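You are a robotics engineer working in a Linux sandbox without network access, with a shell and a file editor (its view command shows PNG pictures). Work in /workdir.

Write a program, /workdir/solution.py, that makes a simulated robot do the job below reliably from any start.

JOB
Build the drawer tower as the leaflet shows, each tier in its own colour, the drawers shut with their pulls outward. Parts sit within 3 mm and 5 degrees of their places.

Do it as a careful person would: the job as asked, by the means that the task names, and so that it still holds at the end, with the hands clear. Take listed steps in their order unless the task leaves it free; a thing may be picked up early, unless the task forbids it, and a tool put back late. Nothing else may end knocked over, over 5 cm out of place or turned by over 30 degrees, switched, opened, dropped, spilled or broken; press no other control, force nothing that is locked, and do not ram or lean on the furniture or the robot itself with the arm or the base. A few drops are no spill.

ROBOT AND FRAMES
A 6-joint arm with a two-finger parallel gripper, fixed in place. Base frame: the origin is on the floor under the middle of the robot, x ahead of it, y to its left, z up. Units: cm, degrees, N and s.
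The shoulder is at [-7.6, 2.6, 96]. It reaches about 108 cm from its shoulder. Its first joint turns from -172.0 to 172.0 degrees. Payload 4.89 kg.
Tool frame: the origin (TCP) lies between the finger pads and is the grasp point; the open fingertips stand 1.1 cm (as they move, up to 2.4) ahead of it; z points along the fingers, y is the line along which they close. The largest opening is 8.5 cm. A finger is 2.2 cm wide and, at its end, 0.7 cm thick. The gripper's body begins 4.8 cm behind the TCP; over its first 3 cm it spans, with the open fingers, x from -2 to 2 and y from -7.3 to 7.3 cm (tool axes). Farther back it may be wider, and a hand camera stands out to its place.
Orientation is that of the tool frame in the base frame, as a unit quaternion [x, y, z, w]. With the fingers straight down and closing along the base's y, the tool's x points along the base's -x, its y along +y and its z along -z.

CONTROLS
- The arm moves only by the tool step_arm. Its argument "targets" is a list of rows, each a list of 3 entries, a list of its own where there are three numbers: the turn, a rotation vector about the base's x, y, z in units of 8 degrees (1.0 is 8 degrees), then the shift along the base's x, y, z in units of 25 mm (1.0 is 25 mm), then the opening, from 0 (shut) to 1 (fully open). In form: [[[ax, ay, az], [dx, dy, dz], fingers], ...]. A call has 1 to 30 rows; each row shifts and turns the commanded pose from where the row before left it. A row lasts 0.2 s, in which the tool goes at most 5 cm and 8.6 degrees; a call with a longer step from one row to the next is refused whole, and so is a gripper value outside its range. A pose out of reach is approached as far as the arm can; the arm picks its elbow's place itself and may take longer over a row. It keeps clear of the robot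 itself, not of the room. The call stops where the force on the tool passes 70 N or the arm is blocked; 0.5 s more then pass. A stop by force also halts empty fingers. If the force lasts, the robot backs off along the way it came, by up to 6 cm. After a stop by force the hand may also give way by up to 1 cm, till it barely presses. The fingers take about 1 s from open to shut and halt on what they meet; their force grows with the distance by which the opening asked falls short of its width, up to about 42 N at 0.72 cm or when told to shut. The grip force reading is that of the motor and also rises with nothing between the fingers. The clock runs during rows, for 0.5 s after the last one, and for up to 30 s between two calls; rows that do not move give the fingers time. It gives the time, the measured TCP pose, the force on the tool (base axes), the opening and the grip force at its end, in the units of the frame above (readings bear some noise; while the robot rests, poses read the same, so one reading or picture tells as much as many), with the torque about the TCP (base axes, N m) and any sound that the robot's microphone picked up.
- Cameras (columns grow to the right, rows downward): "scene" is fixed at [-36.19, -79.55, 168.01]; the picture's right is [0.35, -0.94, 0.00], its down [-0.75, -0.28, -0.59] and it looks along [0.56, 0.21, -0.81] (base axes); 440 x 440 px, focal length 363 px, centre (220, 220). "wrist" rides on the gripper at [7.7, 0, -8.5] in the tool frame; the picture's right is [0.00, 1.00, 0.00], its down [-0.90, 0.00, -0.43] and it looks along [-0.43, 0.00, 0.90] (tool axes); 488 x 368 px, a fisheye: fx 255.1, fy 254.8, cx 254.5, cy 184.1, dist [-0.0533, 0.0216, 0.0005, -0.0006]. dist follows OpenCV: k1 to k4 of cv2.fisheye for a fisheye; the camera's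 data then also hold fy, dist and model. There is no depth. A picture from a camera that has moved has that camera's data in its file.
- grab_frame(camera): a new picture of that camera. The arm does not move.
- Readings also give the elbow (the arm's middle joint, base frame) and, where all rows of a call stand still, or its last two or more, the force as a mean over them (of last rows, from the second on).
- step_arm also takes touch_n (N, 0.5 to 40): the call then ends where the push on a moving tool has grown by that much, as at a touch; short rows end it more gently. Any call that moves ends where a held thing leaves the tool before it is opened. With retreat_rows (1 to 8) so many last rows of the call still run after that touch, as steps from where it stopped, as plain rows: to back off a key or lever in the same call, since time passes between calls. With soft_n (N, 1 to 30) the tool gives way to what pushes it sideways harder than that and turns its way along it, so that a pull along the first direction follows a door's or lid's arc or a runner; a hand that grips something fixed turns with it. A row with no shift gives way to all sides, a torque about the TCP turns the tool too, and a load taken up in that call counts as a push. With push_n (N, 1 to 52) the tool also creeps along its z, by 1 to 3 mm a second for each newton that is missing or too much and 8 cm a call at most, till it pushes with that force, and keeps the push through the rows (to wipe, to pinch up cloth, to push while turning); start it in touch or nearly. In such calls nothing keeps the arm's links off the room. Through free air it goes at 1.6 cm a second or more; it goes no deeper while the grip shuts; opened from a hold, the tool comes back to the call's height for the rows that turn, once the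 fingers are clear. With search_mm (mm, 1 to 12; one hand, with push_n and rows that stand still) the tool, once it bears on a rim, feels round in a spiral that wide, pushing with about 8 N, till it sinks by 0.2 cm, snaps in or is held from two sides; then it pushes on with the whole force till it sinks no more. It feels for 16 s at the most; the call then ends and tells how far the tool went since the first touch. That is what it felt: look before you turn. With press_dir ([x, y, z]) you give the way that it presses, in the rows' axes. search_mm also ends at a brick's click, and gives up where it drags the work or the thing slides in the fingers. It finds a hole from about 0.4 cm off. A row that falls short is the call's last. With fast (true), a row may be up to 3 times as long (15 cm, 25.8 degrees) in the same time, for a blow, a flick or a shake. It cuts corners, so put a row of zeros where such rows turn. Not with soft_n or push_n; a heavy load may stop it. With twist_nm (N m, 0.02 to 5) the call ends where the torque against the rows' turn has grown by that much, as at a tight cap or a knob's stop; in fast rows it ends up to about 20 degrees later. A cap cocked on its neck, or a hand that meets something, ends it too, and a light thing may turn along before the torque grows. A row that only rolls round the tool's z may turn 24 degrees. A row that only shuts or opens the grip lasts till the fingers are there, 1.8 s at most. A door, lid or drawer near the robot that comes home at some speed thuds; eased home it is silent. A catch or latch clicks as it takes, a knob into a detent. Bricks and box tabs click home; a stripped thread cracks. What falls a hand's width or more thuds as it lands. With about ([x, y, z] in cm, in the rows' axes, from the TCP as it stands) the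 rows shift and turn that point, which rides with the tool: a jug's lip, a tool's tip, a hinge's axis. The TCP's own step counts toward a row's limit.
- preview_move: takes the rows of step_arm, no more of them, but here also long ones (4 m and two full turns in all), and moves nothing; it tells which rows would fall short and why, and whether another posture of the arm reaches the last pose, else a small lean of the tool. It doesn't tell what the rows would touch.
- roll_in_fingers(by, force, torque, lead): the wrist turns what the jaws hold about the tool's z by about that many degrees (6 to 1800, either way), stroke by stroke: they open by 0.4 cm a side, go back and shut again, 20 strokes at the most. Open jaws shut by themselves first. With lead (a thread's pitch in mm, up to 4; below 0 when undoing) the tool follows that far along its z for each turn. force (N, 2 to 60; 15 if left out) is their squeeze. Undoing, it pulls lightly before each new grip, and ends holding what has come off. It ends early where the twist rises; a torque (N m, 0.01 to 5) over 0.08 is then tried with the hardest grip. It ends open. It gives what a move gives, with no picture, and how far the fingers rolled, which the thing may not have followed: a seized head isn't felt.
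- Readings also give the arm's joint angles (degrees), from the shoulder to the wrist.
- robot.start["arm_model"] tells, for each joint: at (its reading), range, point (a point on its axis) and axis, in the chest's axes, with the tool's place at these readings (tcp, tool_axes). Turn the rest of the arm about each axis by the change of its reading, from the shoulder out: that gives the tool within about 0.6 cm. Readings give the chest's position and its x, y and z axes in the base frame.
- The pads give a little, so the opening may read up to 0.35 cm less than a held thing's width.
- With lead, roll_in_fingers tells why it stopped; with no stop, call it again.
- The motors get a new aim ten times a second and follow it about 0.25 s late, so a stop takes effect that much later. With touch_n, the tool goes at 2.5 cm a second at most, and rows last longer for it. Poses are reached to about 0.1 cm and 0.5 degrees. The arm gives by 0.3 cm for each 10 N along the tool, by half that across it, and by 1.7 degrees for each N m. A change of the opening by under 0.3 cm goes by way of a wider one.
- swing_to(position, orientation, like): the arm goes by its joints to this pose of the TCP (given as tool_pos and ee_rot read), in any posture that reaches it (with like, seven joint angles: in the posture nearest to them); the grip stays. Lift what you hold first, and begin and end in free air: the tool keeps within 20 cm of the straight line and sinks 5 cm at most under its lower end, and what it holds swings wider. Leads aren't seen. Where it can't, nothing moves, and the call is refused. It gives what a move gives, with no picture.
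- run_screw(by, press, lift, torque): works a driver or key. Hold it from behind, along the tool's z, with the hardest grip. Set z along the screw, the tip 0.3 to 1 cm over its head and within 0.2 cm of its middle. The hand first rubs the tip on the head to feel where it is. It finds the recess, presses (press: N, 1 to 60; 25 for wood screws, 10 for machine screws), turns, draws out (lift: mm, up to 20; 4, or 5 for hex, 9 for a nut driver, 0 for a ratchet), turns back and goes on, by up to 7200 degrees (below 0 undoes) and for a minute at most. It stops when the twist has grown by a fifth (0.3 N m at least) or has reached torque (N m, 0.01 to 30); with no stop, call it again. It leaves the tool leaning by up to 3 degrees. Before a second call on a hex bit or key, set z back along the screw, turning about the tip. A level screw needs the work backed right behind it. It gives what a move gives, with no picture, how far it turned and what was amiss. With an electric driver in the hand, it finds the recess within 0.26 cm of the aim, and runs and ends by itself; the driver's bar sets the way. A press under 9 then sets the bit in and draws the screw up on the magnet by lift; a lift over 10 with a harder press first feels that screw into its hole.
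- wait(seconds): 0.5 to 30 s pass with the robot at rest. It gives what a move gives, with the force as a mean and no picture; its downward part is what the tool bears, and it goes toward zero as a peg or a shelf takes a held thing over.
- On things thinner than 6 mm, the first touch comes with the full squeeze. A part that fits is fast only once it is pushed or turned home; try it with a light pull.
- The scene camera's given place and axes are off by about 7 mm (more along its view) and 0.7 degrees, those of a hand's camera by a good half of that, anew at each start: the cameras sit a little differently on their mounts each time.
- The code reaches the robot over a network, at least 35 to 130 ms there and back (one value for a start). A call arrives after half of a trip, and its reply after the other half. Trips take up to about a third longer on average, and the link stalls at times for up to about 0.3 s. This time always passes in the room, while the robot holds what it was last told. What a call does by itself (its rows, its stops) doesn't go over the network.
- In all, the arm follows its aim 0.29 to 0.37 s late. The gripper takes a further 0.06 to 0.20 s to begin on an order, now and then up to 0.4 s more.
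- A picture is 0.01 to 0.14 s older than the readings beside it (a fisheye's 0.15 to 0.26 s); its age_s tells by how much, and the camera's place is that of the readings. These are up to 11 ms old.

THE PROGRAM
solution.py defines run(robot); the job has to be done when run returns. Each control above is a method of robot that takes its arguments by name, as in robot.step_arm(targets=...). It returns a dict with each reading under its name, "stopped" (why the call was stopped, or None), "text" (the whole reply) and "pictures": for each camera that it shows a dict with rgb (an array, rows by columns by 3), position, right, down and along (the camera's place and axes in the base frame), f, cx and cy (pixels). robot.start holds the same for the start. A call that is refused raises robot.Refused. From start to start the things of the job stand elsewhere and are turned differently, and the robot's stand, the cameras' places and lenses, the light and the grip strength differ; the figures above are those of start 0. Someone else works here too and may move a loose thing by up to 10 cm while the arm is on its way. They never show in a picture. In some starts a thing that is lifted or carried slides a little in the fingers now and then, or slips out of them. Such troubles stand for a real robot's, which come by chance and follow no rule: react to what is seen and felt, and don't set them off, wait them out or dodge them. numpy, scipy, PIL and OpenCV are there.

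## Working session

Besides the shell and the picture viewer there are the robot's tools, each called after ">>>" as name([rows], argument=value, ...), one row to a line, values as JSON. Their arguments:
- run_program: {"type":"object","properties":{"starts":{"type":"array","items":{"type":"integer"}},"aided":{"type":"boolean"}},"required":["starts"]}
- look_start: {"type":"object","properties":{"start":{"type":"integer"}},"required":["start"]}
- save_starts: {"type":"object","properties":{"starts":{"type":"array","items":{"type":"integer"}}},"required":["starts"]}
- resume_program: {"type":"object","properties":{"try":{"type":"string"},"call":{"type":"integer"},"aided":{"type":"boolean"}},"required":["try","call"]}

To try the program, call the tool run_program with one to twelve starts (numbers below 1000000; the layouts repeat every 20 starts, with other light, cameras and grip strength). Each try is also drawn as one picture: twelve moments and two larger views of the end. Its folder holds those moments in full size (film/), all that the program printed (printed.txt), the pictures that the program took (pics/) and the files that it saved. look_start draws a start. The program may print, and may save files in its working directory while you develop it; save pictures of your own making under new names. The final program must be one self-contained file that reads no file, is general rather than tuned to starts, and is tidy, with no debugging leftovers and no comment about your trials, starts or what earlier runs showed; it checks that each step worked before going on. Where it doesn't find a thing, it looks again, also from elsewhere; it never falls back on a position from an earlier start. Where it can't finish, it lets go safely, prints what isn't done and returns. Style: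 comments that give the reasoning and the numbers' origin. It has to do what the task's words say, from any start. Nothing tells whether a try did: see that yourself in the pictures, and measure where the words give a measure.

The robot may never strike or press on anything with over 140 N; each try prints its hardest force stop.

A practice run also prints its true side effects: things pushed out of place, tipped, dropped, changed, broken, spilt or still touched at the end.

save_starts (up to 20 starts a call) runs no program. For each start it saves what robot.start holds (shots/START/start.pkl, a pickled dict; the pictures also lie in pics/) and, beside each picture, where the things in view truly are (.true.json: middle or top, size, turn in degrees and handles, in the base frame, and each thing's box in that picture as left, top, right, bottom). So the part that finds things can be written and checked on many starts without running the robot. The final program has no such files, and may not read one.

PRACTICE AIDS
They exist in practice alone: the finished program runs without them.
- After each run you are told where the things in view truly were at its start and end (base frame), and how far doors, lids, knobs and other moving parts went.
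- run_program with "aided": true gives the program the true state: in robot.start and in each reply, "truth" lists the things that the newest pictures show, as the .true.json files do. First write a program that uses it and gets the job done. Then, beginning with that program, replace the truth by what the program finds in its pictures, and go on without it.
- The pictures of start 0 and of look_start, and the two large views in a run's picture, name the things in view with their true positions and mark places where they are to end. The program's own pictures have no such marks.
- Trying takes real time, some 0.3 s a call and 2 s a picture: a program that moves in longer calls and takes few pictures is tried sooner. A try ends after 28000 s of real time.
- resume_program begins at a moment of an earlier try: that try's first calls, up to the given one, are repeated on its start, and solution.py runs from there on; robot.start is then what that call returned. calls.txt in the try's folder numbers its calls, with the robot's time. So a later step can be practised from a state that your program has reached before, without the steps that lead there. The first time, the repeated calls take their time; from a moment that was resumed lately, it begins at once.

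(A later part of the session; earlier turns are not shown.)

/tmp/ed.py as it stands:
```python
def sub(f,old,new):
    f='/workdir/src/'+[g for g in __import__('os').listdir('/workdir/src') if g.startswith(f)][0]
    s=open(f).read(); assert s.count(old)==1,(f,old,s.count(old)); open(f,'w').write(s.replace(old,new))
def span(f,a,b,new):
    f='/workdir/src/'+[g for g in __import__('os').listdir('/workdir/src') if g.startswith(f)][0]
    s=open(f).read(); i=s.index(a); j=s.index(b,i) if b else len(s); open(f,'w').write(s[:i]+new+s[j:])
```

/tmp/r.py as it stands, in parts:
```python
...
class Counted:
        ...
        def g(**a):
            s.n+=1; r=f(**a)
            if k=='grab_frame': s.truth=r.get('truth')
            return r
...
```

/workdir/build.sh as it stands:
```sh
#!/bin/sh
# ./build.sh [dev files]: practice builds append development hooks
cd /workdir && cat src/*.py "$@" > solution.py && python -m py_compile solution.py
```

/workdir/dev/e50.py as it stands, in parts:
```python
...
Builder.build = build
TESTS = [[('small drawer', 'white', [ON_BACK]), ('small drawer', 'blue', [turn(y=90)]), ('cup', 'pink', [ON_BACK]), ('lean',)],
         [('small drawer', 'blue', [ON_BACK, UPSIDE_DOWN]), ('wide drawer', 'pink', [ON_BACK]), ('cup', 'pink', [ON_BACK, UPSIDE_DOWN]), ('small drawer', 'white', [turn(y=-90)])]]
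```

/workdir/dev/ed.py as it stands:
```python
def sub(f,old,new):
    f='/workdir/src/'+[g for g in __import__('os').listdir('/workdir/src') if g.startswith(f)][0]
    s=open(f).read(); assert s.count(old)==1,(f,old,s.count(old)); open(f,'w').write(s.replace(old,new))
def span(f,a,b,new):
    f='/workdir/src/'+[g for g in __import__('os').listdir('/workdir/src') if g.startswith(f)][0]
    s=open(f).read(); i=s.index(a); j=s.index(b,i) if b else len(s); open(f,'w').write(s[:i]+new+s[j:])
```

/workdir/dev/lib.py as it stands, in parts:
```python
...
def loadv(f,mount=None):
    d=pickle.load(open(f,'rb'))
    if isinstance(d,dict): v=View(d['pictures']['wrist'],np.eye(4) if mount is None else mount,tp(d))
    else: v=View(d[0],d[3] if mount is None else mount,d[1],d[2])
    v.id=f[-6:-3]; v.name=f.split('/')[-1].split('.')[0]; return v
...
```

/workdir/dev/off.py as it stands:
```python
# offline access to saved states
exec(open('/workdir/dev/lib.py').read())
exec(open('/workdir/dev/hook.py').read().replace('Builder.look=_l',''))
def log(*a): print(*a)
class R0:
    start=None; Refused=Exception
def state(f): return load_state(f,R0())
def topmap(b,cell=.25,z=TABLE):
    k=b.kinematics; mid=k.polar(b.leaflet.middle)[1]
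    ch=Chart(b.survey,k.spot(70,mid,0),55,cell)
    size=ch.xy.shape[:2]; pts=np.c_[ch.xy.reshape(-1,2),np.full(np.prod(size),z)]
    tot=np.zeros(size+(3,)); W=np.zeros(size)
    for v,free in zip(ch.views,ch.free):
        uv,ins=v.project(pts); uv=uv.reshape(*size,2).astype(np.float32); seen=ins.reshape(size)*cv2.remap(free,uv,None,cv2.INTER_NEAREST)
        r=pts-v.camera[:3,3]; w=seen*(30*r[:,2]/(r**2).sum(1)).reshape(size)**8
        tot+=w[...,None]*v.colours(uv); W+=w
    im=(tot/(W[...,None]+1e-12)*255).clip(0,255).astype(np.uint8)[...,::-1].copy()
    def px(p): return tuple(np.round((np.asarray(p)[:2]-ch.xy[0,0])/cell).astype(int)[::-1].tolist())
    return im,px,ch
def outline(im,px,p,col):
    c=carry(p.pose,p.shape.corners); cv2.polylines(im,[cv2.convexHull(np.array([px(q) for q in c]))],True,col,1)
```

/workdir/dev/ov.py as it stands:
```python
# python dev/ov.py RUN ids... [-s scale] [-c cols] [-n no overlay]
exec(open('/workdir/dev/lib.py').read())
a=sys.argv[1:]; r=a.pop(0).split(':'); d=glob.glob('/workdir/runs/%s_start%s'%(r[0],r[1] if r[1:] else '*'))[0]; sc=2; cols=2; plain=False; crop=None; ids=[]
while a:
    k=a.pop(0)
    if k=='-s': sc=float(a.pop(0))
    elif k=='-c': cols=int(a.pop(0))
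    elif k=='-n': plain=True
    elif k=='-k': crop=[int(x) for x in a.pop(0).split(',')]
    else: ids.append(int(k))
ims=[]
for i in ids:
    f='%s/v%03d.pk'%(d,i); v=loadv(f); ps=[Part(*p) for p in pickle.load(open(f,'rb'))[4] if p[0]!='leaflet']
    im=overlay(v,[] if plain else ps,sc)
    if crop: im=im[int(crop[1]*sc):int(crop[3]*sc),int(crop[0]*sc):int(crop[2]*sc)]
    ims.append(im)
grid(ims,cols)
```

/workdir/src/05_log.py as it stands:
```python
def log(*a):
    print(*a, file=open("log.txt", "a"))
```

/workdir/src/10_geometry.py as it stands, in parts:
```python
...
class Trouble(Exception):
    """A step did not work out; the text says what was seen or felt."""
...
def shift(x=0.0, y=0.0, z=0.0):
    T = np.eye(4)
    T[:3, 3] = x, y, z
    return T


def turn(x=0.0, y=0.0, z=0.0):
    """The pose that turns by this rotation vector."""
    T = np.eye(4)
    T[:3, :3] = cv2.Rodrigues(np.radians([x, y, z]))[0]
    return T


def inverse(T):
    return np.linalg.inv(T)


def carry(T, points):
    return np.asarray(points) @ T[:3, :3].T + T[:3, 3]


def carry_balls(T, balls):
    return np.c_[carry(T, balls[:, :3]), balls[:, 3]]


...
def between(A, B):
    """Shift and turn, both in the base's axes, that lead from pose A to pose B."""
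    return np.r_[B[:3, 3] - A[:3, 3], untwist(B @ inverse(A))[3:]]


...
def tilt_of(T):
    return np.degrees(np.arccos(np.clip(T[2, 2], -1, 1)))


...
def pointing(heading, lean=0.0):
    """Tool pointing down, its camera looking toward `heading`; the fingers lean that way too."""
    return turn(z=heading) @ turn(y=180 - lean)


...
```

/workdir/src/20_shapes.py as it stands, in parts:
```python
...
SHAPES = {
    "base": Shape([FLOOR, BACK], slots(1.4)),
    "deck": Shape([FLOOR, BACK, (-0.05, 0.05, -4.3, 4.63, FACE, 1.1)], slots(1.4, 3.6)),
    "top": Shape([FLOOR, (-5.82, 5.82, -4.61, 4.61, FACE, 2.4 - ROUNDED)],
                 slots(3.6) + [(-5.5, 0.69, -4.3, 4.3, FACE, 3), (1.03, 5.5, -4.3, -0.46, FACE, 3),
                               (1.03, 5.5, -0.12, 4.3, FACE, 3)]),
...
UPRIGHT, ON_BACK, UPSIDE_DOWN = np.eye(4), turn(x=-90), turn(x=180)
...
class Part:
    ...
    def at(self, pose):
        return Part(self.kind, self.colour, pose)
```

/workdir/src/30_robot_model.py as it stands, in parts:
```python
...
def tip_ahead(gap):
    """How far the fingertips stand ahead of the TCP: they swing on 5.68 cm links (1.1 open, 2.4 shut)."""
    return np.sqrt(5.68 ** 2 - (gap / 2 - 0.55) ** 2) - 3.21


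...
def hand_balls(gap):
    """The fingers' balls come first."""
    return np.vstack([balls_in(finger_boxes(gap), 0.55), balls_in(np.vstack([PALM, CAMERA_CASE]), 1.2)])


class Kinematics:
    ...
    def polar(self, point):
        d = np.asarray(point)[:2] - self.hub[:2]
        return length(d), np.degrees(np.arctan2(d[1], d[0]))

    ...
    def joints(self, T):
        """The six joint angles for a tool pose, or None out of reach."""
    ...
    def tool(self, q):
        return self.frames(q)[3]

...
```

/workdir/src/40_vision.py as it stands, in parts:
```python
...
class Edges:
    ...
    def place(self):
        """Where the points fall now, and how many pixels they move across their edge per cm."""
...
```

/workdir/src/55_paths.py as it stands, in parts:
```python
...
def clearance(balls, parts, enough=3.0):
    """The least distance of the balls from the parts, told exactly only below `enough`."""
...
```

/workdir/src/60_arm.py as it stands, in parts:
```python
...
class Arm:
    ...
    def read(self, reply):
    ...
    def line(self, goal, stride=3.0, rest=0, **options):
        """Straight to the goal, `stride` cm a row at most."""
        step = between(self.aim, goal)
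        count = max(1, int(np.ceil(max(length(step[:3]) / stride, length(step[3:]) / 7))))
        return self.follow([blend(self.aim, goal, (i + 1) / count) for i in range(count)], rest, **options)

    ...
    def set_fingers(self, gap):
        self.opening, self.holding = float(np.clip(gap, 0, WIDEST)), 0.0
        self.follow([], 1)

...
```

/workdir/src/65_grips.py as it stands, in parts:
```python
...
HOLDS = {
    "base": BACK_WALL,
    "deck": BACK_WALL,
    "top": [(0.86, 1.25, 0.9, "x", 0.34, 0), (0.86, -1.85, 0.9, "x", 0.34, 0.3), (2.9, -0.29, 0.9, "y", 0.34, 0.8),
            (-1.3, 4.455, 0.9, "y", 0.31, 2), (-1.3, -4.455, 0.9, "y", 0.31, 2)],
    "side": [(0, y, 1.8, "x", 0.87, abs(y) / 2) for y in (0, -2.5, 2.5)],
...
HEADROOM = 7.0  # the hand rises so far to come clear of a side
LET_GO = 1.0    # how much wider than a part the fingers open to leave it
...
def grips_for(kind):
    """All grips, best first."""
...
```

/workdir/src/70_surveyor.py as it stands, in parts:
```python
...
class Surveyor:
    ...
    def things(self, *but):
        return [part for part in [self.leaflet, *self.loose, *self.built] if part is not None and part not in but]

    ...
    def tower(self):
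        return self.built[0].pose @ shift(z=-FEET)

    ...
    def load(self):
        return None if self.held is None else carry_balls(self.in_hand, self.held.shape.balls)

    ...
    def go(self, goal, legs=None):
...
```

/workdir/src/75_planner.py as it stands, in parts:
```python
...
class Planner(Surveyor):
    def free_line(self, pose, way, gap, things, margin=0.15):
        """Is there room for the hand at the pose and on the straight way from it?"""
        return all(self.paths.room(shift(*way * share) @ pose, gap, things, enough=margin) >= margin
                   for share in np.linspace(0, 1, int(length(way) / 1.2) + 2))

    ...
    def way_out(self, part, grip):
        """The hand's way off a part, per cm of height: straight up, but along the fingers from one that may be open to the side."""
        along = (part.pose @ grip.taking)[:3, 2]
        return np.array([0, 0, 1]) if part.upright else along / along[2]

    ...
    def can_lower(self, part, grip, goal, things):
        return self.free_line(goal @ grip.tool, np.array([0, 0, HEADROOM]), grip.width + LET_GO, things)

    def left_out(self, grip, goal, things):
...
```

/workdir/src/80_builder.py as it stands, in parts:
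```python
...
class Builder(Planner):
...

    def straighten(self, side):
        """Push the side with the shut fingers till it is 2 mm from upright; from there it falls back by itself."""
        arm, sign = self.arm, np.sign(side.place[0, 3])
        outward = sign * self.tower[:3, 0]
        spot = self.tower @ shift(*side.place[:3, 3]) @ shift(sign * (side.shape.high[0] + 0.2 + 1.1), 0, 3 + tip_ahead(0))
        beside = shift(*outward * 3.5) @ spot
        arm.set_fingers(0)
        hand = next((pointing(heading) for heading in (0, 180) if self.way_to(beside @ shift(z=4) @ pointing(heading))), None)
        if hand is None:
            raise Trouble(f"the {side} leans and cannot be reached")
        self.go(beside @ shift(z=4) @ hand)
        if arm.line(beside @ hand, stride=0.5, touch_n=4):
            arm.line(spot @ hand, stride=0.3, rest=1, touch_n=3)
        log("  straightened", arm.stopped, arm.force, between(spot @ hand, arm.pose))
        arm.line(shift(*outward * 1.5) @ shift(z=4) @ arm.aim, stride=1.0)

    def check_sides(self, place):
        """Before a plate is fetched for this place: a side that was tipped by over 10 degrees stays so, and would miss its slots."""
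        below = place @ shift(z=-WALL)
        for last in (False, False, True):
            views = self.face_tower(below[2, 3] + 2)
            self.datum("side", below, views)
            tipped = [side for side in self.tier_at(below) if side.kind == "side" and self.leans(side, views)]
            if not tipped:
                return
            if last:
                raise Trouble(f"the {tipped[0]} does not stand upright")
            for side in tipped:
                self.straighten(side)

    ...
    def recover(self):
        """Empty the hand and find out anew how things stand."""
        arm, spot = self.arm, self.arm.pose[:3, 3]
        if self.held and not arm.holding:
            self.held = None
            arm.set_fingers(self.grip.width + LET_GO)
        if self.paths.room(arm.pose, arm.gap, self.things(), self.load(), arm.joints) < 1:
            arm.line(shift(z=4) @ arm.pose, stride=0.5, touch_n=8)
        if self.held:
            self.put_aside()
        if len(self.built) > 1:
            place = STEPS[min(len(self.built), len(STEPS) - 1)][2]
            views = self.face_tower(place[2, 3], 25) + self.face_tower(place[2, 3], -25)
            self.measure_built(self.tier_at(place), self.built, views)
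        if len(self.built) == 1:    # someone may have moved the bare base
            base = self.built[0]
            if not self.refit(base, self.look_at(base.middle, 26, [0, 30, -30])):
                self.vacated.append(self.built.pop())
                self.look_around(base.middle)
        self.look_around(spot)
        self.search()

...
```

View /workdir/v/a.png

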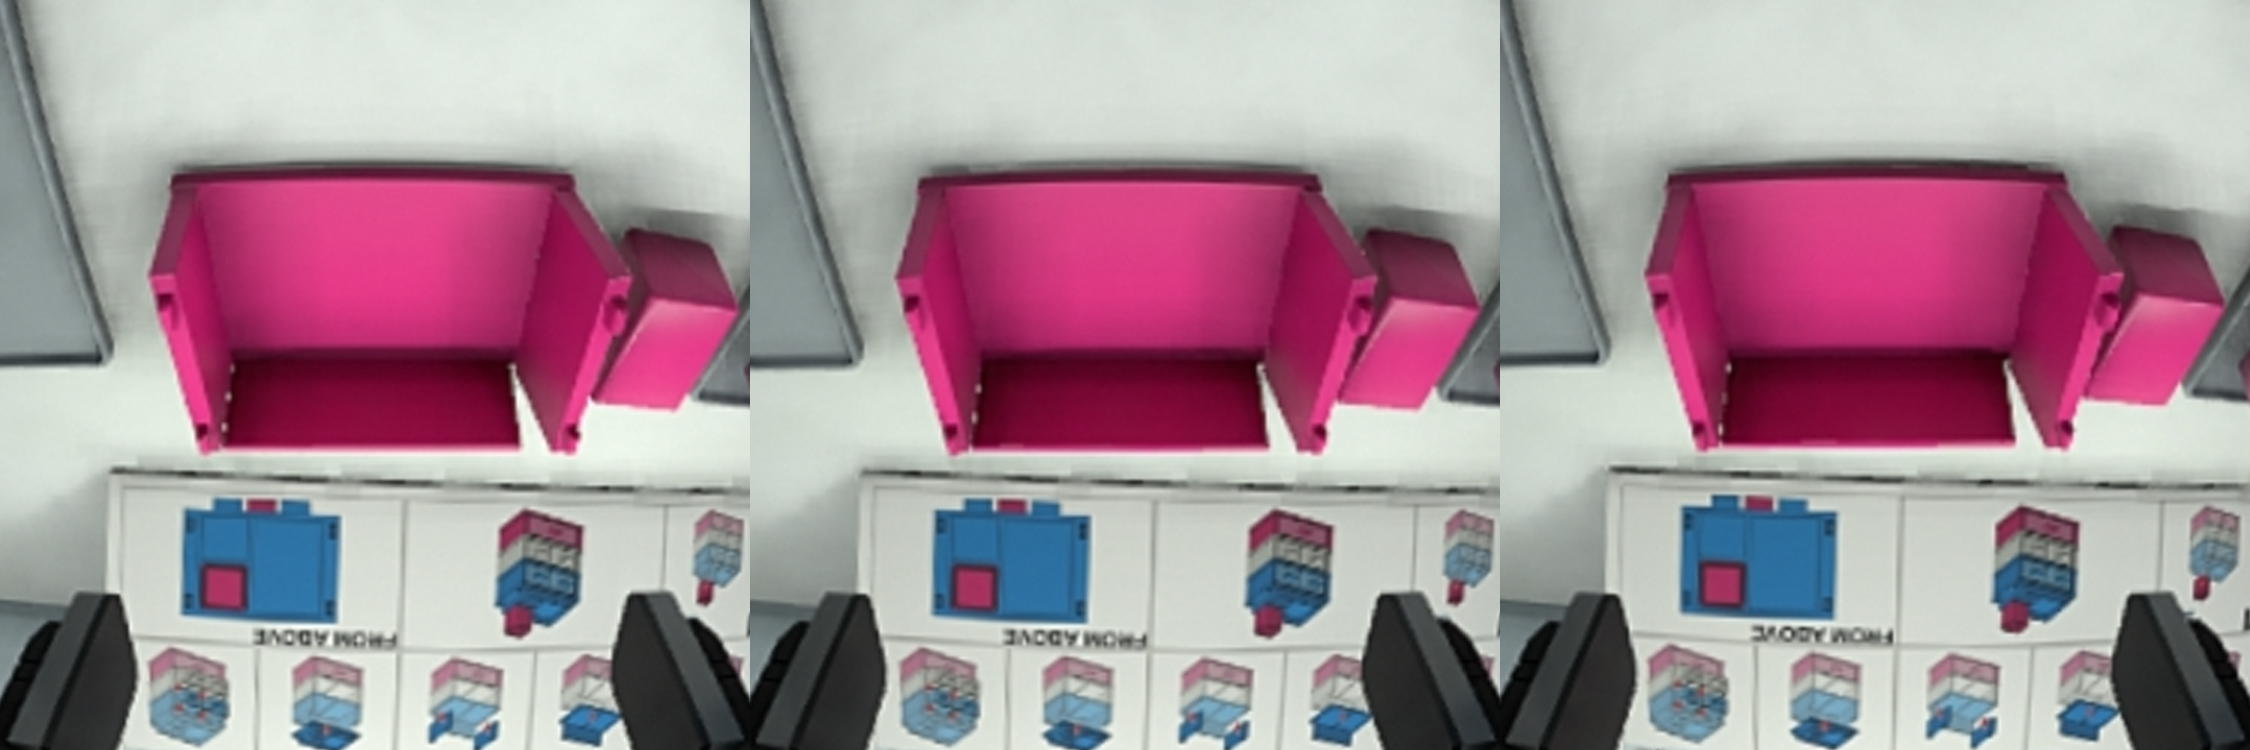

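```bash
cd /workdir; cat > /tmp/d.py <<'EOF'
exec(open('/workdir/dev/off.py').read())
for run,i in (('050_start1116',20),('049_start1114',17)):
    b=state('runs/%s/x0.st'%run); v=loadv('runs/%s/v%03d.pk'%(run,i)); T=shift(z=-3)@v.tool
    print(T[:3,3],T[:3,2],b.kinematics.polar(T[:3,3]))
    for d in range(0,14,2):
        P=T@shift(z=-d); q=b.kinematics.joints(P)
        lim=b.kinematics.limits.copy(); b.kinematics.limits[:]=[-999,999]; print(d,q is not None,b.kinematics.joints(P)); b.kinematics.limits[:]=lim
print(b.kinematics.limits)
EOF
python /tmp/d.py
```

```text
[ 24.72 -66.8   80.95] [-0.38  0.67 -0.64] (69.37984844266563, np.float64(-74.34190399780879))
0 True [-80.21  73.88  21.76  47.25 105.11 -13.07]
2 False None
4 False None
6 False None
8 False None
10 False None
12 False None
[ 55.01 -56.09  95.85] [ 0. -0. -1.] (74.48360644952814, np.float64(-48.84645575357435))
0 True [-59.25  36.61  68.31 105.02  89.87  38.29]
2 True [-59.25  35.92  66.46 102.47  89.87  38.29]
4 True [-59.26  35.34  64.42  99.86  89.87  38.28]
6 True [-59.26  34.89  62.2   97.19  89.87  38.28]
8 True [-59.26  34.58  59.77  94.44  89.87  38.28]
10 True [-59.27  34.41  57.11  91.62  89.87  38.27]
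12 True [-59.27  34.4   54.21  88.7   89.87  38.27]
[[-108.  166.]
 [ -91.  108.]
 [  10.  160.]
 [ -62.  269.]
 [  25.  155.]
 [-171.  171.]]
```

```bash
cd /workdir; cat > /tmp/e5.py <<'EOF'
exec(open('/workdir/dev/ed.py').read())
sub('75','''        return self.free_line(goal @ grip.tool, np.array([0, 0, HEADROOM]), grip.width + LET_GO, things)
''','''        ways = np.unique([[0, 0, 1], self.way_out(part.at(goal), grip)], axis=0)
        return all(self.free_line(goal @ grip.tool, HEADROOM * way, grip.width + LET_GO, things) for way in ways)
''')
sub('80','''            arm.line(shift(z=4) @ arm.pose, stride=0.5, touch_n=8)
''','''            with contextlib.suppress(Trouble):      # as far as the arm reaches
                arm.line(shift(z=4) @ arm.pose, stride=0.5, touch_n=8)
''')
span('80','    def straighten(','    def check_sides(','''    def straighten(self, side):
        """Push the side's upper edge with the shut fingers till it is 1 mm from upright; it leans out by 1.5 cm at most."""
        arm, sign = self.arm, np.sign(side.place[0, 3])
        spot = self.tower @ shift(*side.place[:3, 3]) @ shift(sign * (side.shape.high[0] + 0.1 + 1.1), 0, 3.8 + tip_ahead(0))
        outward, up = shift(*sign * 1.9 * self.tower[:3, 0]), np.array([0, 0, 4])
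        homes = [spot @ pointing(heading) for heading in (0, 180)]
        home = next((home for home in homes if self.free_line(outward @ home, up, 0, self.things())), None)
        if home is None:
            raise Trouble(f"the {side} leans and cannot be reached")
        arm.set_fingers(0)
        self.go(shift(*up) @ outward @ home)
        if arm.line(outward @ home, stride=0.5, touch_n=4):
            arm.line(home, stride=0.2, rest=1, touch_n=3)
        log("  straightened", arm.stopped, arm.force, between(home, arm.pose))
        arm.line(shift(*up) @ outward @ home, stride=1.0)

''')
EOF
python /tmp/e5.py; python - <<'EOF'
s=open('/workdir/dev/e50.py').read()
s=s[:s.index('TESTS = [[')]+'''TESTS = [[('lean',), ('cup', 'pink', [ON_BACK]), ('small drawer', 'white', [ON_BACK]), ('wide drawer', 'pink', [ON_BACK])],
         [('small drawer', 'blue', [ON_BACK, UPSIDE_DOWN]), ('wide drawer', 'pink', [ON_BACK]), ('cup', 'pink', [ON_BACK, UPSIDE_DOWN]), ('small drawer', 'white', [turn(y=-90)])]]
'''
open('/workdir/dev/e50.py','w').write(s)
EOF
./build.sh dev/hook.py dev/e50.py; echo 1 > dev/which
```

```text
(no output)
```

>>> run_program(starts=[1116])

```text
start 1116: the program ran to its end; ended at 997 s after 512 calls; force stops 0; side effects: none; picture: runs/051_start1116/film.png
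truly, at the start (base frame, cm): tower base middle [35.6, -57.3, 77.8], turned -8.0 degrees; side panel middle [26.0, -91.0, 78.6], turned 135.0 degrees; side panel middle [23.4, -88.5, 78.6], turned 135.0 degrees; wide drawer middle [61.0, -48.2, 77.6], turned -47.0 degrees; divider middle [10.8, -75.9, 77.3], turned 135.0 degrees; divider middle [8.7, -73.8, 77.3], turned 135.0 degrees; deck middle [58.8, -26.7, 78.2], turned -47.0 degrees; side panel middle [20.9, -85.9, 78.6], turned 135.0 degrees; side panel middle [18.3, -83.4, 78.6], turned 135.0 degrees; small drawer middle [52.9, -64.8, 77.1], turned -79.0 degrees; small drawer middle [27.5, -74.6, 77.6], turned 135.0 degrees; deck middle [70.6, -39.2, 78.2], turned -47.0 degrees; side panel middle [15.8, -80.8, 78.6], turned 135.0 degrees; side panel middle [13.2, -78.3, 78.6], turned 135.0 degrees; small drawer middle [21.4, -68.6, 77.6], turned 135.0 degrees; small drawer middle [15.3, -62.5, 77.6], turned 135.0 degrees
truly, at the end (base frame, cm): tower base middle [35.6, -57.3, 77.8], turned -8.0 degrees; side panel middle [25.9, -91.0, 78.6], turned 135.0 degrees; side panel middle [23.4, -88.5, 78.6], turned 135.0 degrees; wide drawer middle [60.6, -48.4, 77.6], turned -47.0 degrees; divider middle [10.8, -75.9, 77.3], turned 135.0 degrees; divider middle [8.7, -73.8, 77.3], turned 135.0 degrees; deck middle [58.3, -26.9, 78.2], turned -46.0 degrees; side panel middle [20.9, -85.9, 78.6], turned 135.0 degrees; side panel middle [18.3, -83.4, 78.6], turned 135.0 degrees; small drawer middle [52.9, -64.8, 77.1], turned -79.0 degrees; small drawer middle [27.5, -74.6, 77.6], turned 135.0 degrees; deck middle [70.2, -39.4, 78.2], turned -46.0 degrees; side panel middle [15.8, -80.8, 78.6], turned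 135.0 degrees; side panel middle [13.2, -78.3, 78.6], turned 135.0 degrees; small drawer middle [22.6, -67.6, 80.8], turned -166.0 degrees; small drawer middle [15.3, -62.5, 77.6], turned 135.0 degrees
Trouble: the fingers met something on their way down to the blue small drawer.
Trouble: the fingers met something on their way down to the blue small drawer.
Trouble: the fingers did not close on the blue small drawer.
The tower is built and its drawers are shut.
```

```bash
cd /workdir; echo 0 > dev/which
```

```text
(no output)
```

>>> run_program(starts=[1119])

```text
start 1119: the program ran to its end; ended at 856 s after 426 calls; force stops 0; side effects: none; picture: runs/052_start1119/film.png
truly, at the start (base frame, cm): tower base middle [42.3, -57.1, 77.8], turned -41.0 degrees; side panel middle [22.2, -87.8, 78.6], turned 139.0 degrees; side panel middle [19.5, -85.4, 78.6], turned 139.0 degrees; wide drawer middle [56.5, -42.6, 77.6], turned -45.0 degrees; divider middle [6.2, -73.6, 77.3], turned 139.0 degrees; divider middle [3.9, -71.7, 77.3], turned 139.0 degrees; deck middle [53.7, -21.1, 78.2], turned -45.0 degrees; side panel middle [16.8, -83.0, 78.6], turned 139.0 degrees; side panel middle [14.1, -80.6, 78.6], turned 139.0 degrees; small drawer middle [29.2, -77.0, 77.6], turned 139.0 degrees; small drawer middle [22.7, -71.3, 77.6], turned 139.0 degrees; deck middle [65.8, -33.3, 78.2], turned -45.0 degrees; side panel middle [11.4, -78.3, 78.6], turned 139.0 degrees; side panel middle [8.7, -75.9, 78.6], turned 139.0 degrees; small drawer middle [16.2, -65.6, 77.6], turned 139.0 degrees; small drawer middle [9.8, -60.0, 77.6], turned 139.0 degrees
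truly, at the end (base frame, cm): tower base middle [40.3, -58.1, 77.8], turned -149.0 degrees; side panel middle [34.7, -61.5, 78.3], turned -150.0 degrees; side panel middle [45.9, -54.7, 78.3], turned -148.0 degrees; wide drawer middle [56.5, -42.5, 77.6], turned -45.0 degrees; divider middle [6.2, -73.6, 77.3], turned 139.0 degrees; divider middle [3.9, -71.7, 77.3], turned 139.0 degrees; deck middle [53.7, -21.1, 78.2], turned -45.0 degrees; side panel middle [16.8, -83.0, 78.6], turned 139.0 degrees; side panel middle [14.1, -80.6, 78.6], turned 139.0 degrees; small drawer middle [29.2, -77.0, 77.6], turned 139.0 degrees; small drawer middle [22.7, -71.5, 77.6], turned 138.0 degrees; deck middle [65.8, -33.3, 78.2], turned -45.0 degrees; side panel middle [11.4, -78.3, 78.6], turned 139.0 degrees; side panel middle [8.7, -75.9, 78.6], turned 139.0 degrees; small drawer middle [16.2, -65.6, 77.6], turned 139.0 degrees; small drawer middle [9.8, -60.0, 77.6], turned 139.0 degrees
Trouble: the pink cup does not stand as it was last seen.
Trouble: the pink cup is not seen in the fingers.
Trouble: the pink cup is not seen in the fingers.
Trouble: the pink cup does not stand where it was put.
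The tower is built and its drawers are shut.
```

```bash
cd /workdir; for r in 051_start1116 052_start1119; do echo == $r; grep -v "^place\|refit\|guess\|lifted\|seat\|track\|edgewise\|^plan\|taken\|held.*  \[\|search: lacking \[\]" runs/$r/log.txt | cut -c1-170; done
```

```text
== 051_start1116
mount [ 0.4   0.1  -0.52 -0.06  0.39  0.06] 0.010000000000000009 [-0.06 -0.02  0.  ]
leaflet 0.89 [ 1.25 -0.72  0.    0.   -0.    0.68]
around [ 25.84 -91.    77.  ] 3 lacking []
STEP TEST ('small drawer', 'blue') 98.3 call 35
  gripped 5.82 25.8 [0.04 0.15 0.29] [ 0.02 -0.1   0.   -0.07 -0.   -0.21]
  gripped 6.11 24.0 [-0.14  0.    0.15] [-0.05  0.   -0.08 -0.07 -0.19 -0.09]
  held 24 blue small drawer 0.87 0.78 0.9 MOVED [ 0.06 -0.03 -0.07 -0.17 -0.29 -0.19]
TEST tumbled blue small drawer [ 44.08 -45.24  78.  ] 180
around [ 49.88 -52.09  77.  ] 3 lacking []
TEST fallen [('blue small drawer', array([ 44. , -45.2,  77.1]), array([ 0.,  0., -1.]))] []
TROUBLE the fingers met something on their way down to the blue small drawer call 95 227.7
around [ 46.43 -48.44  77.  ] 3 lacking []
TROUBLE the fingers met something on their way down to the blue small drawer call 111 263.8
around [ 46.38 -48.06  77.  ] 3 lacking []
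  gripped 6.43 24.2 [5.42 1.   8.44] [-0.05 -0.13  0.19  0.07  0.06 -0.05]
TROUBLE the fingers did not close on the blue small drawer call 134 307.3
around [ 42.75 -43.56  77.  ] 3 lacking []
  gripped 5.83 25.9 [ 0.   -0.26 -0.1 ] [-0.03  0.01 -0.02 -0.13  0.01 -0.06]
  held 43 blue small drawer 0.94 0.76 0.91 MOVED [ 0.09 -0.   -0.02  0.14  1.68  0.34]
TEST fallen [('blue small drawer', array([ 22.5, -67.7,  80.8]), array([ 0., -1., -0.]))] []
  gripped 5.78 25.7 [ 0.   -0.15  0.26] [-0.08 -0.06  0.05  0.01 -0.13 -0.01]
TEST fallen [('blue small drawer', array([ 22.5, -67.5,  80.3]), array([ 0., -1., -0.]))] []
  gripped 6.05 25.2 [0.35 0.52 2.63] [-0.02  0.01 -0.08 -0.01  0.11  0.16]
TEST fallen [('blue small drawer', array([ 22.5, -67.7,  80.8]), array([-0., -1., -0.]))] []
  gripped 5.8 25.5 [-0.18  0.15  0.16] [ 0.03  0.05  0.02 -0.11  0.12  0.02]
  held 58 blue small drawer 0.91 0.77 0.92 MOVED [ 0.02 -0.02 -0.02 -0.18  1.45 -0.01]
STEP TEST ('wide drawer', 'pink') 485.3 call 234
  gripped 0.3 21.1 [-0.21  0.01  0.01] [-0.03  0.01  0.06  0.1  -0.19  0.07]
TEST tumbled pink wide drawer [ 32.31 -42.66  81.3 ] 90
around [ 43.01 -48.74  77.  ] 3 lacking []
TEST fallen [('blue small drawer', array([ 22.6, -67.7,  80.8]), array([-0., -1., -0.])), ('pink wide drawer', array([ 32.5, -42.8,  80.3]), array([-0., -1., -0.]))] []
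  gripped 5.79 26.1 [-0.22  0.22  0.1 ] [ 0.02 -0.02  0.05 -0.05 -0.07  0.15]
TEST fallen [('pink wide drawer', array([ 32.5, -42.8,  80.3]), array([-0., -1., -0.])), ('blue small drawer', array([ 22.4, -67.5,  80.3]), array([ 0., -1.,  0.]))] []
  gripped 0.28 21.2 [-0.08  0.    0.11] [ 0.08 -0.02 -0.01  0.14 -0.29 -0.37]
TEST fallen [('blue small drawer', array([ 22.4, -67.5,  80.3]), array([ 0., -1.,  0.]))] []
  gripped 5.96 25.5 [0.25 0.44 2.61] [-0.01  0.1   0.03 -0.02  0.1   0.  ]
TEST fallen [('blue small drawer', array([ 22.4, -67.6,  80.8]), array([-0., -1., -0.]))] []
  gripped 5.97 25.4 [0.62 0.36 2.7 ] [-0.05  0.1   0.01  0.21 -0.09 -0.09]
STEP TEST ('cup', 'pink') 710.2 call 360
  gripped 4.26 25.1 [-0.12 -0.11  0.33] [-0.03  0.01  0.04 -0.17  0.15 -0.12]
  held 89 pink cup 0.77 0.29 0.6 MOVED [-0.   -0.06 -0.29 -0.11 -9.72 -0.05]
  gripped 4.24 24.9 [-0.06 -0.29  0.32] [ 0.06 -0.08 -0.01 -0.16 -0.29 -0.16]
TEST tumbled pink cup [ 37.97 -41.63  79.  ] 180
around [ 29.99 -47.68  77.  ] 3 lacking []
TEST fallen [('blue small drawer', array([ 22.5, -67.7,  80.8]), array([ 0., -1., -0.]))] []
  gripped 5.79 25.5 [ 0.06 -0.38  0.03] [ 0.01 -0.04 -0.07  0.16 -0.03  0.18]
TEST fallen [('blue small drawer', array([ 22.4, -67.6,  80.8]), array([-0., -1., -0.]))] []
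  gripped 5.87 24.6 [-0.07  0.19  2.8 ] [ 0.04  0.    0.13  0.13 -0.11  0.03]
TEST fallen [('blue small drawer', array([ 22.5, -67.6,  80.8]), array([ 0., -1., -0.]))] []
  gripped 5.97 24.8 [-0.13  0.1  -0.14] [0.03 0.06 0.04 0.11 0.13 0.17]
  held 110 blue small drawer 0.8 0.69 0.85 MOVED [ 0.   -0.03 -0.07 -0.4   0.45  0.02]
TEST fallen [('blue small drawer', array([ 22.6, -67.6,  80.8]), array([-0., -1., -0.]))] []
  gripped 5.8 26.0 [ 0.2  -0.06  0.13] [ 0.09  0.01 -0.14  0.11 -0.19  0.08]
STEP TEST ('small drawer', 'white') 986.9 call 511
TEST no way to tumble white small drawer
== 052_start1119
mount [-0.13  0.14  0.08 -0.05  0.06  0.37] 0.08999999999999997 [-0.06  0.01  0.  ]
leaflet 0.91 [ 0.61 -0.81  0.    0.   -0.    2.03]
STEP TEST ('lean',) 60.6 call 28
  gripped 0.4 35.8 [-0.85  1.53  1.  ] [-0.08 -0.04 -0.11 -0.51 -0.05  0.18]
  gripped 0.9 38.7 [0.04 0.28 0.1 ] [-0.08 -0.    0.01 -0.26  0.01  0.21]
  check 22 pink side 0.82 [ 0.01 -0.03  0.02  0.06 -0.04 -0.01] 
  gripped 0.9 38.8 [0.27 0.01 0.13] [ 0.03 -0.03  0.03 -0.09  0.21 -0.16]
  check 27 pink side 0.81 [-0.02 -0.    0.02  0.1  -0.   -0.03] 
TEST tipped None
  side 28 pink side [0.38 0.86 0.93] LEANS
  side 28 pink side [0.87 0.28 0.18] 
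  straightened None [ 0.1  0.  -0.7] [ 0.   -0.05  0.09 -0.14  0.08  0.19]
  side 29 pink side [0.88 0.28 0.18] 
  side 29 pink side [0.91 0.28 0.18] 
TEST tipped None
  side 30 pink side [0.83 0.29 0.17] 
  side 30 pink side [0.33 0.84 0.9 ] LEANS
  straightened None [0.  0.2 0. ] [ 0.11  0.08  0.04 -0.27 -0.31 -0.2 ]
  side 31 pink side [0.87 0.26 0.19] 
  side 31 pink side [0.86 0.26 0.16] 
STEP TEST ('cup', 'pink') 304.5 call 147
  gripped 4.27 37.9 [ 0.01 -0.12  0.21] [0.14 0.11 0.07 0.03 0.16 0.2 ]
TEST tumbled pink cup [ 24.33 -54.12  78.18] 90
around [ 27.74 -64.5   77.  ] 3 lacking []
TEST fallen [('pink cup', array([ 24.5, -54.2,  77.1]), array([-0. , -1. ,  0.1]))] []
  gripped 4.34 36.9 [ 0.06 -0.1   0.08] [-0.04 -0.   -0.04 -0.05  0.01  0.01]
TEST fallen [('pink cup', array([ 26. , -55.4,  77.1]), array([ 0., -1.,  0.]))] []
  gripped 4.28 38.7 [-0.05 -0.09 -0.21] [-0.03  0.08 -0.08  0.07  0.09 -0.03]
TEST fallen [('pink cup', array([ 26.1, -55.1,  77.1]), array([ 0., -1., -0.]))] []
  gripped 4.28 37.7 [-0.25 -0.07 -0.2 ] [-0.07 -0.06  0.04  0.19 -0.13 -0.17]
TEST fallen [('pink cup', array([ 25.8, -55.1,  77.1]), array([-0., -1., -0.]))] []
TROUBLE the pink cup does not stand as it was last seen call 256 499.8
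around [ 26.75 -57.56  77.  ] 3 lacking [('side', 'white')]
around [ 22.23 -87.73  77.  ] 3 lacking []
  gripped 4.12 38.2 [0.01 0.1  0.23] [-0.09 -0.11  0.03  0.35  0.04  0.05]
TROUBLE the pink cup is not seen in the fingers call 286 562.1
TROUBLE the pink cup is not seen in the fingers call 289 571.6
  held 68 pink cup 0.31 0.25 0.39 MOVED [ 0.01  0.02 -0.21 -0.01  2.34  0.25]
TROUBLE the pink cup does not stand where it was put call 300 588.5
around [ 22.17 -55.82  77.  ] 3 lacking []
STEP TEST ('small drawer', 'white') 609.5 call 310
  gripped 5.8 38.2 [-0.23  0.05  0.  ] [-0.04  0.11 -0.14 -0.    0.11 -0.07]
TEST tumbled white small drawer [ 27.08 -59.71  81.41] 90
around [ 32.49 -64.36  77.  ] 3 lacking []
TEST fallen [('white small drawer', array([ 27.3, -59.9,  80.3]), array([ 0., -1., -0.]))] []
  gripped 5.82 37.8 [ 0.13 -0.08  0.16] [ 0.02 -0.1   0.1   0.03  0.05  0.07]
TEST fallen [] []
STEP TEST ('wide drawer', 'pink') 738.0 call 371
  gripped 0.29 34.4 [0.01 0.02 0.19] [ 0.08  0.08 -0.15 -0.09  0.01  0.18]
TEST tumbled pink wide drawer [ 57.8  -40.97  81.23] 90
around [ 56.2  -53.07  77.  ] 3 lacking []
TEST fallen [('pink wide drawer', array([ 57.9, -41.1,  80.8]), array([ 0., -1., -0.]))] []
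  gripped 0.26 33.9 [-0.05  0.21  0.21] [ 0.02  0.01  0.05  0.01  0.13 -0.09]
TEST fallen [] []
```

```bash
cd /workdir; cat > /tmp/d.py <<'EOF'
exec(open('/workdir/dev/off.py').read())
def info(kind,tool,w):
    p=Part(kind,'x',np.eye(4)); 
    c=clearance(carry_balls(tool,hand_balls(round(w+.4,1))),[p]); c2=clearance(carry_balls(tool,hand_balls(round(w+1.6,1))),[p])
    loc=carry(inverse(tool),p.shape.points); m=np.abs(loc[:,0])<1.95
    return 'tips %s lean %d depth %.1f closed %.2f open %.2f'%(carry(tool,[0,0,tip_ahead(w)]),180-tilt_of(tool),tip_ahead(w)-loc[m,2].min(),c,c2)
for run in ('051_start1116','052_start1119','049_start1114'):
    L=open('runs/%s/log.txt'%run).read().split('\n')
    for i,l in enumerate(L):
        if l.startswith('  taken') and ('small' in l or 'cup' in l):
            n=int(l.split()[1]); d=pickle.load(open('runs/%s/v%03d.pk'%(run,n),'rb')); w,tool=d[6]
            if w>1: print(run[:3],n,d[4][-1][0],L[i-1].split()[1],info(d[4][-1][0],tool,w),L[i+2].split('[')[0][-20:])
for kind in SHAPES:
    if kind in HOLDS:
        gs=[g for g in grips_for(kind) if g.tool[2,2]<-.6 and np.allclose(g.tool,g.taking)]
        p=Part(kind,'x',np.eye(4))
        ok=[g for g in gs if clearance(carry_balls(g.tool,hand_balls(round(g.open,1))),[p])>.1]
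        bad=[g for g in ok if clearance(carry_balls(g.tool,hand_balls(round(g.width+.4,1))),[p])<.1]
        print(kind,len(gs),len(ok),len(bad),[info(kind,g.tool,g.width) for g in bad[:4]])
EOF
python /tmp/d.py; grep "guess pink cup" runs/051_start1116/log.txt
```

```text
051 18 small drawer 5.82 tips [0.   0.   2.01] lean 40 depth 4.3 closed 0.24 open 0.84 awer 0.79 0.75 0.8  
051 23 small drawer 6.11 tips [0.   0.   2.14] lean 130 depth 4.9 closed 0.24 open 0.79 0.87 0.78 0.9 MOVED 
051 41 small drawer 5.83 tips [0.   0.   2.01] lean 140 depth 4.2 closed 0.24 open 0.84 wer 0.94 0.93 0.98  
051 46 small drawer 5.78 tips [ 0.   -3.2   2.25] lean 60 depth 2.6 closed 0.24 open 0.84 awer 0.82 0.8 0.85  
051 51 small drawer 6.05 tips [0.   0.   2.25] lean 60 depth 5.0 closed 0.23 open 0.76 wer 0.77 0.73 0.78  
051 56 small drawer 5.8 tips [ 0.   -3.2   2.25] lean 60 depth 2.6 closed 0.24 open 0.84 wer 0.91 0.88 0.93  
051 67 small drawer 5.79 tips [ 0.   -3.2   2.25] lean 60 depth 2.6 closed 0.24 open 0.84 wer 0.82 0.82 0.87  
051 77 small drawer 5.96 tips [0.   0.   2.25] lean 60 depth 5.0 closed 0.23 open 0.76 awer 0.72 0.7 0.75  
051 82 small drawer 5.97 tips [0.   0.   2.25] lean 60 depth 5.0 closed 0.23 open 0.76 wer 0.78 0.74 0.79  
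051 87 cup 4.26 tips [0.   0.   3.91] lean 40 depth 3.1 closed 0.18 open 0.78  cup 0.77 0.75 0.8  
051 92 cup 4.24 tips [0.   0.   4.04] lean 130 depth 4.1 closed 0.18 open 0.78  cup 0.8 0.78 0.83  
051 98 small drawer 5.79 tips [ 0.   -3.2   2.25] lean 60 depth 2.6 closed 0.24 open 0.84 wer 0.78 0.84 0.89  
051 103 small drawer 5.87 tips [0.   0.   2.25] lean 60 depth 5.0 closed 0.23 open 0.76 wer 0.76 0.78 0.83  
051 108 small drawer 5.97 tips [0.   0.   2.25] lean 60 depth 5.0 closed 0.23 open 0.76 awer 0.8 0.81 0.86  
051 113 small drawer 5.8 tips [ 0.   -3.2   2.25] lean 60 depth 2.6 closed 0.24 open 0.84 wer 0.92 0.87 0.92  
052 33 cup 4.27 tips [0.   0.   3.91] lean 40 depth 3.1 closed 0.18 open 0.78 cup 0.76 0.77 0.82  
052 41 cup 4.34 tips [0.   0.   4.23] lean 70 depth 2.7 closed 0.18 open 0.78 cup 0.62 0.56 0.61  
052 46 cup 4.28 tips [0.  0.  4.3] lean 90 depth 2.1 closed 0.18 open 0.78 cup 0.55 0.56 0.61  
052 51 cup 4.28 tips [0.  0.  4.3] lean 90 depth 2.1 closed 0.18 open 0.78  cup 0.77 0.85 0.9  
052 65 cup 4.12 tips [0.   0.   4.04] lean 50 depth 3.0 closed 0.18 open 0.78 cup 0.31 0.29 0.34  
052 76 small drawer 5.8 tips [ 0.   -3.2   2.14] lean 50 depth 2.5 closed 0.24 open 0.84 wer 0.89 0.87 0.92  
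052 84 small drawer 5.82 tips [ 0.   -3.2   2.14] lean 50 depth 2.5 closed 0.24 open 0.84 wer 0.82 0.78 0.83  
049 15 small drawer 5.79 tips [0.   0.   2.14] lean 50 depth 4.9 closed 0.24 open 0.84 wer 0.72 0.79 0.84  
049 27 small drawer 5.9 tips [0.   0.   2.25] lean 60 depth 5.0 closed 0.23 open 0.76 wer 0.81 0.82 0.87  
049 37 small drawer 5.8 tips [0.   0.   2.14] lean 50 depth 4.9 closed 0.24 open 0.84 awer 0.91 0.9 0.95  
049 42 cup 4.23 tips [0.   0.   4.04] lean 50 depth 3.0 closed 0.18 open 0.78  cup 0.64 0.65 0.7  
base 66 66 0 []
deck 66 66 0 []
top 110 78 0 []
side 66 66 0 []
divider 66 66 0 []
wide drawer 132 112 32 ['tips [0.   4.54 2.55] lean 30 depth 2.9 closed 0.06 open 0.50', 'tips [0.   4.54 2.55] lean 30 depth 2.9 closed 0.06 open 0.50', 'tips [0.   4.54 2.55] lean 30 depth 2.9 closed 0.06 open 0.50', 'tips [0.   4.54 2.55] lean 30 depth 2.9 closed 0.06 open 0.50']
small drawer 264 232 0 []
cup 44 44 0 []
  guess pink cup [ 37.82 -41.49  78.09] 0 0.84 15.4
  guess pink cup [ 37.58 -41.54  78.27] 5 0.63 9.9
  guess pink cup [ 37.58 -41.7   78.27] 6 0.63 7.9
  guess pink cup [ 38.62 -41.38  77.34] 89 0.54 8.8
  guess pink cup [ 38.83 -41.11  77.62] 90 0.53 9.5
  guess pink cup [ 38.72 -42.15  77.62] 90 0.46 5.7
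  guess pink cup [ 37.85 -41.53  78.08] 180 0.92 12.3
  guess pink cup [ 37.85 -41.53  78.08] 180 0.89 12.8
  guess pink cup [ 37.85 -41.53  78.08] 180 0.87 13.0
  guess pink cup [ 37.85 -41.53  78.08] 180 0.89 12.5
```

```bash
cd /workdir; grep "guess pink cup\|refit.*pink cup" runs/052_start1119/log.txt | cut -c1-110; python dev/ov.py 052:1119 36 41 55 65 68 71 -s 1 -c 3
```

```text
  refit 32 pink cup 0.87 0.0 [ 0.03 -0.01 -0.   -0.    0.   -1.65]
  guess pink cup [ 24.41 -54.24  77.12] 90 0.83 11.6
  guess pink cup [ 24.48 -54.2   77.07] 86 0.86 18.0
  guess pink cup [ 24.61 -55.26  77.82] 177 0.62 3.8
  refit 40 pink cup 0.68 0.0 [ 0.01 -0.05  0.34  0.    0.    0.13]
  refit 44 pink cup 0.87 0.0 [ 0.16 -0.18 -0.51 -0.    0.   -0.72]
  refit 45 pink cup 0.76 0.0 [-0.1  -0.    0.5  -0.   -0.    0.21]
  refit 49 pink cup 0.87 0.0 [ 0.11 -0.03 -0.51  0.    0.   -0.32]
  refit 50 pink cup 0.78 0.0 [ 0.   -0.03 -0.    0.    0.   -0.7 ]
  refit 54 pink cup 0.76 0.0 [-0.03 -0.01 -0.01  0.    0.    0.85]
  refit 55 pink cup 0.57 0.0 [-0.01  0.08  0.01 -0.   -0.   -0.2 ]
  guess pink cup [ 25.52 -54.16  78.59] 0 0.43 -0.5
  guess pink cup [ 25.86 -54.99  77.12] 90 0.87 11.5
  guess pink cup [ 25.75 -55.06  77.12] 90 0.89 13.0
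  guess pink cup [ 25.47 -54.77  77.77] 166 0.58 3.2
  guess pink cup [ 25.46 -54.76  77.76] 166 0.59 3.3
  guess pink cup [ 25.48 -54.78  77.81] 165 0.57 3.1
  refit 64 pink cup 0.6 0.0 [-0.23  0.72  0.48 -0.   -0.    0.38]
  refit 69 pink cup 0.51 0.0 [ 0.05 -0.04 -0.5   0.   -0.   -0.27]
  refit 73 pink cup 0.82 0.0 [ 0.01  0.16 -0.5  -0.    0.   -0.93]
  refit 82 pink cup 0.69 0.0 [-0.03 -0.01  0.    0.   -0.   -0.51]
```

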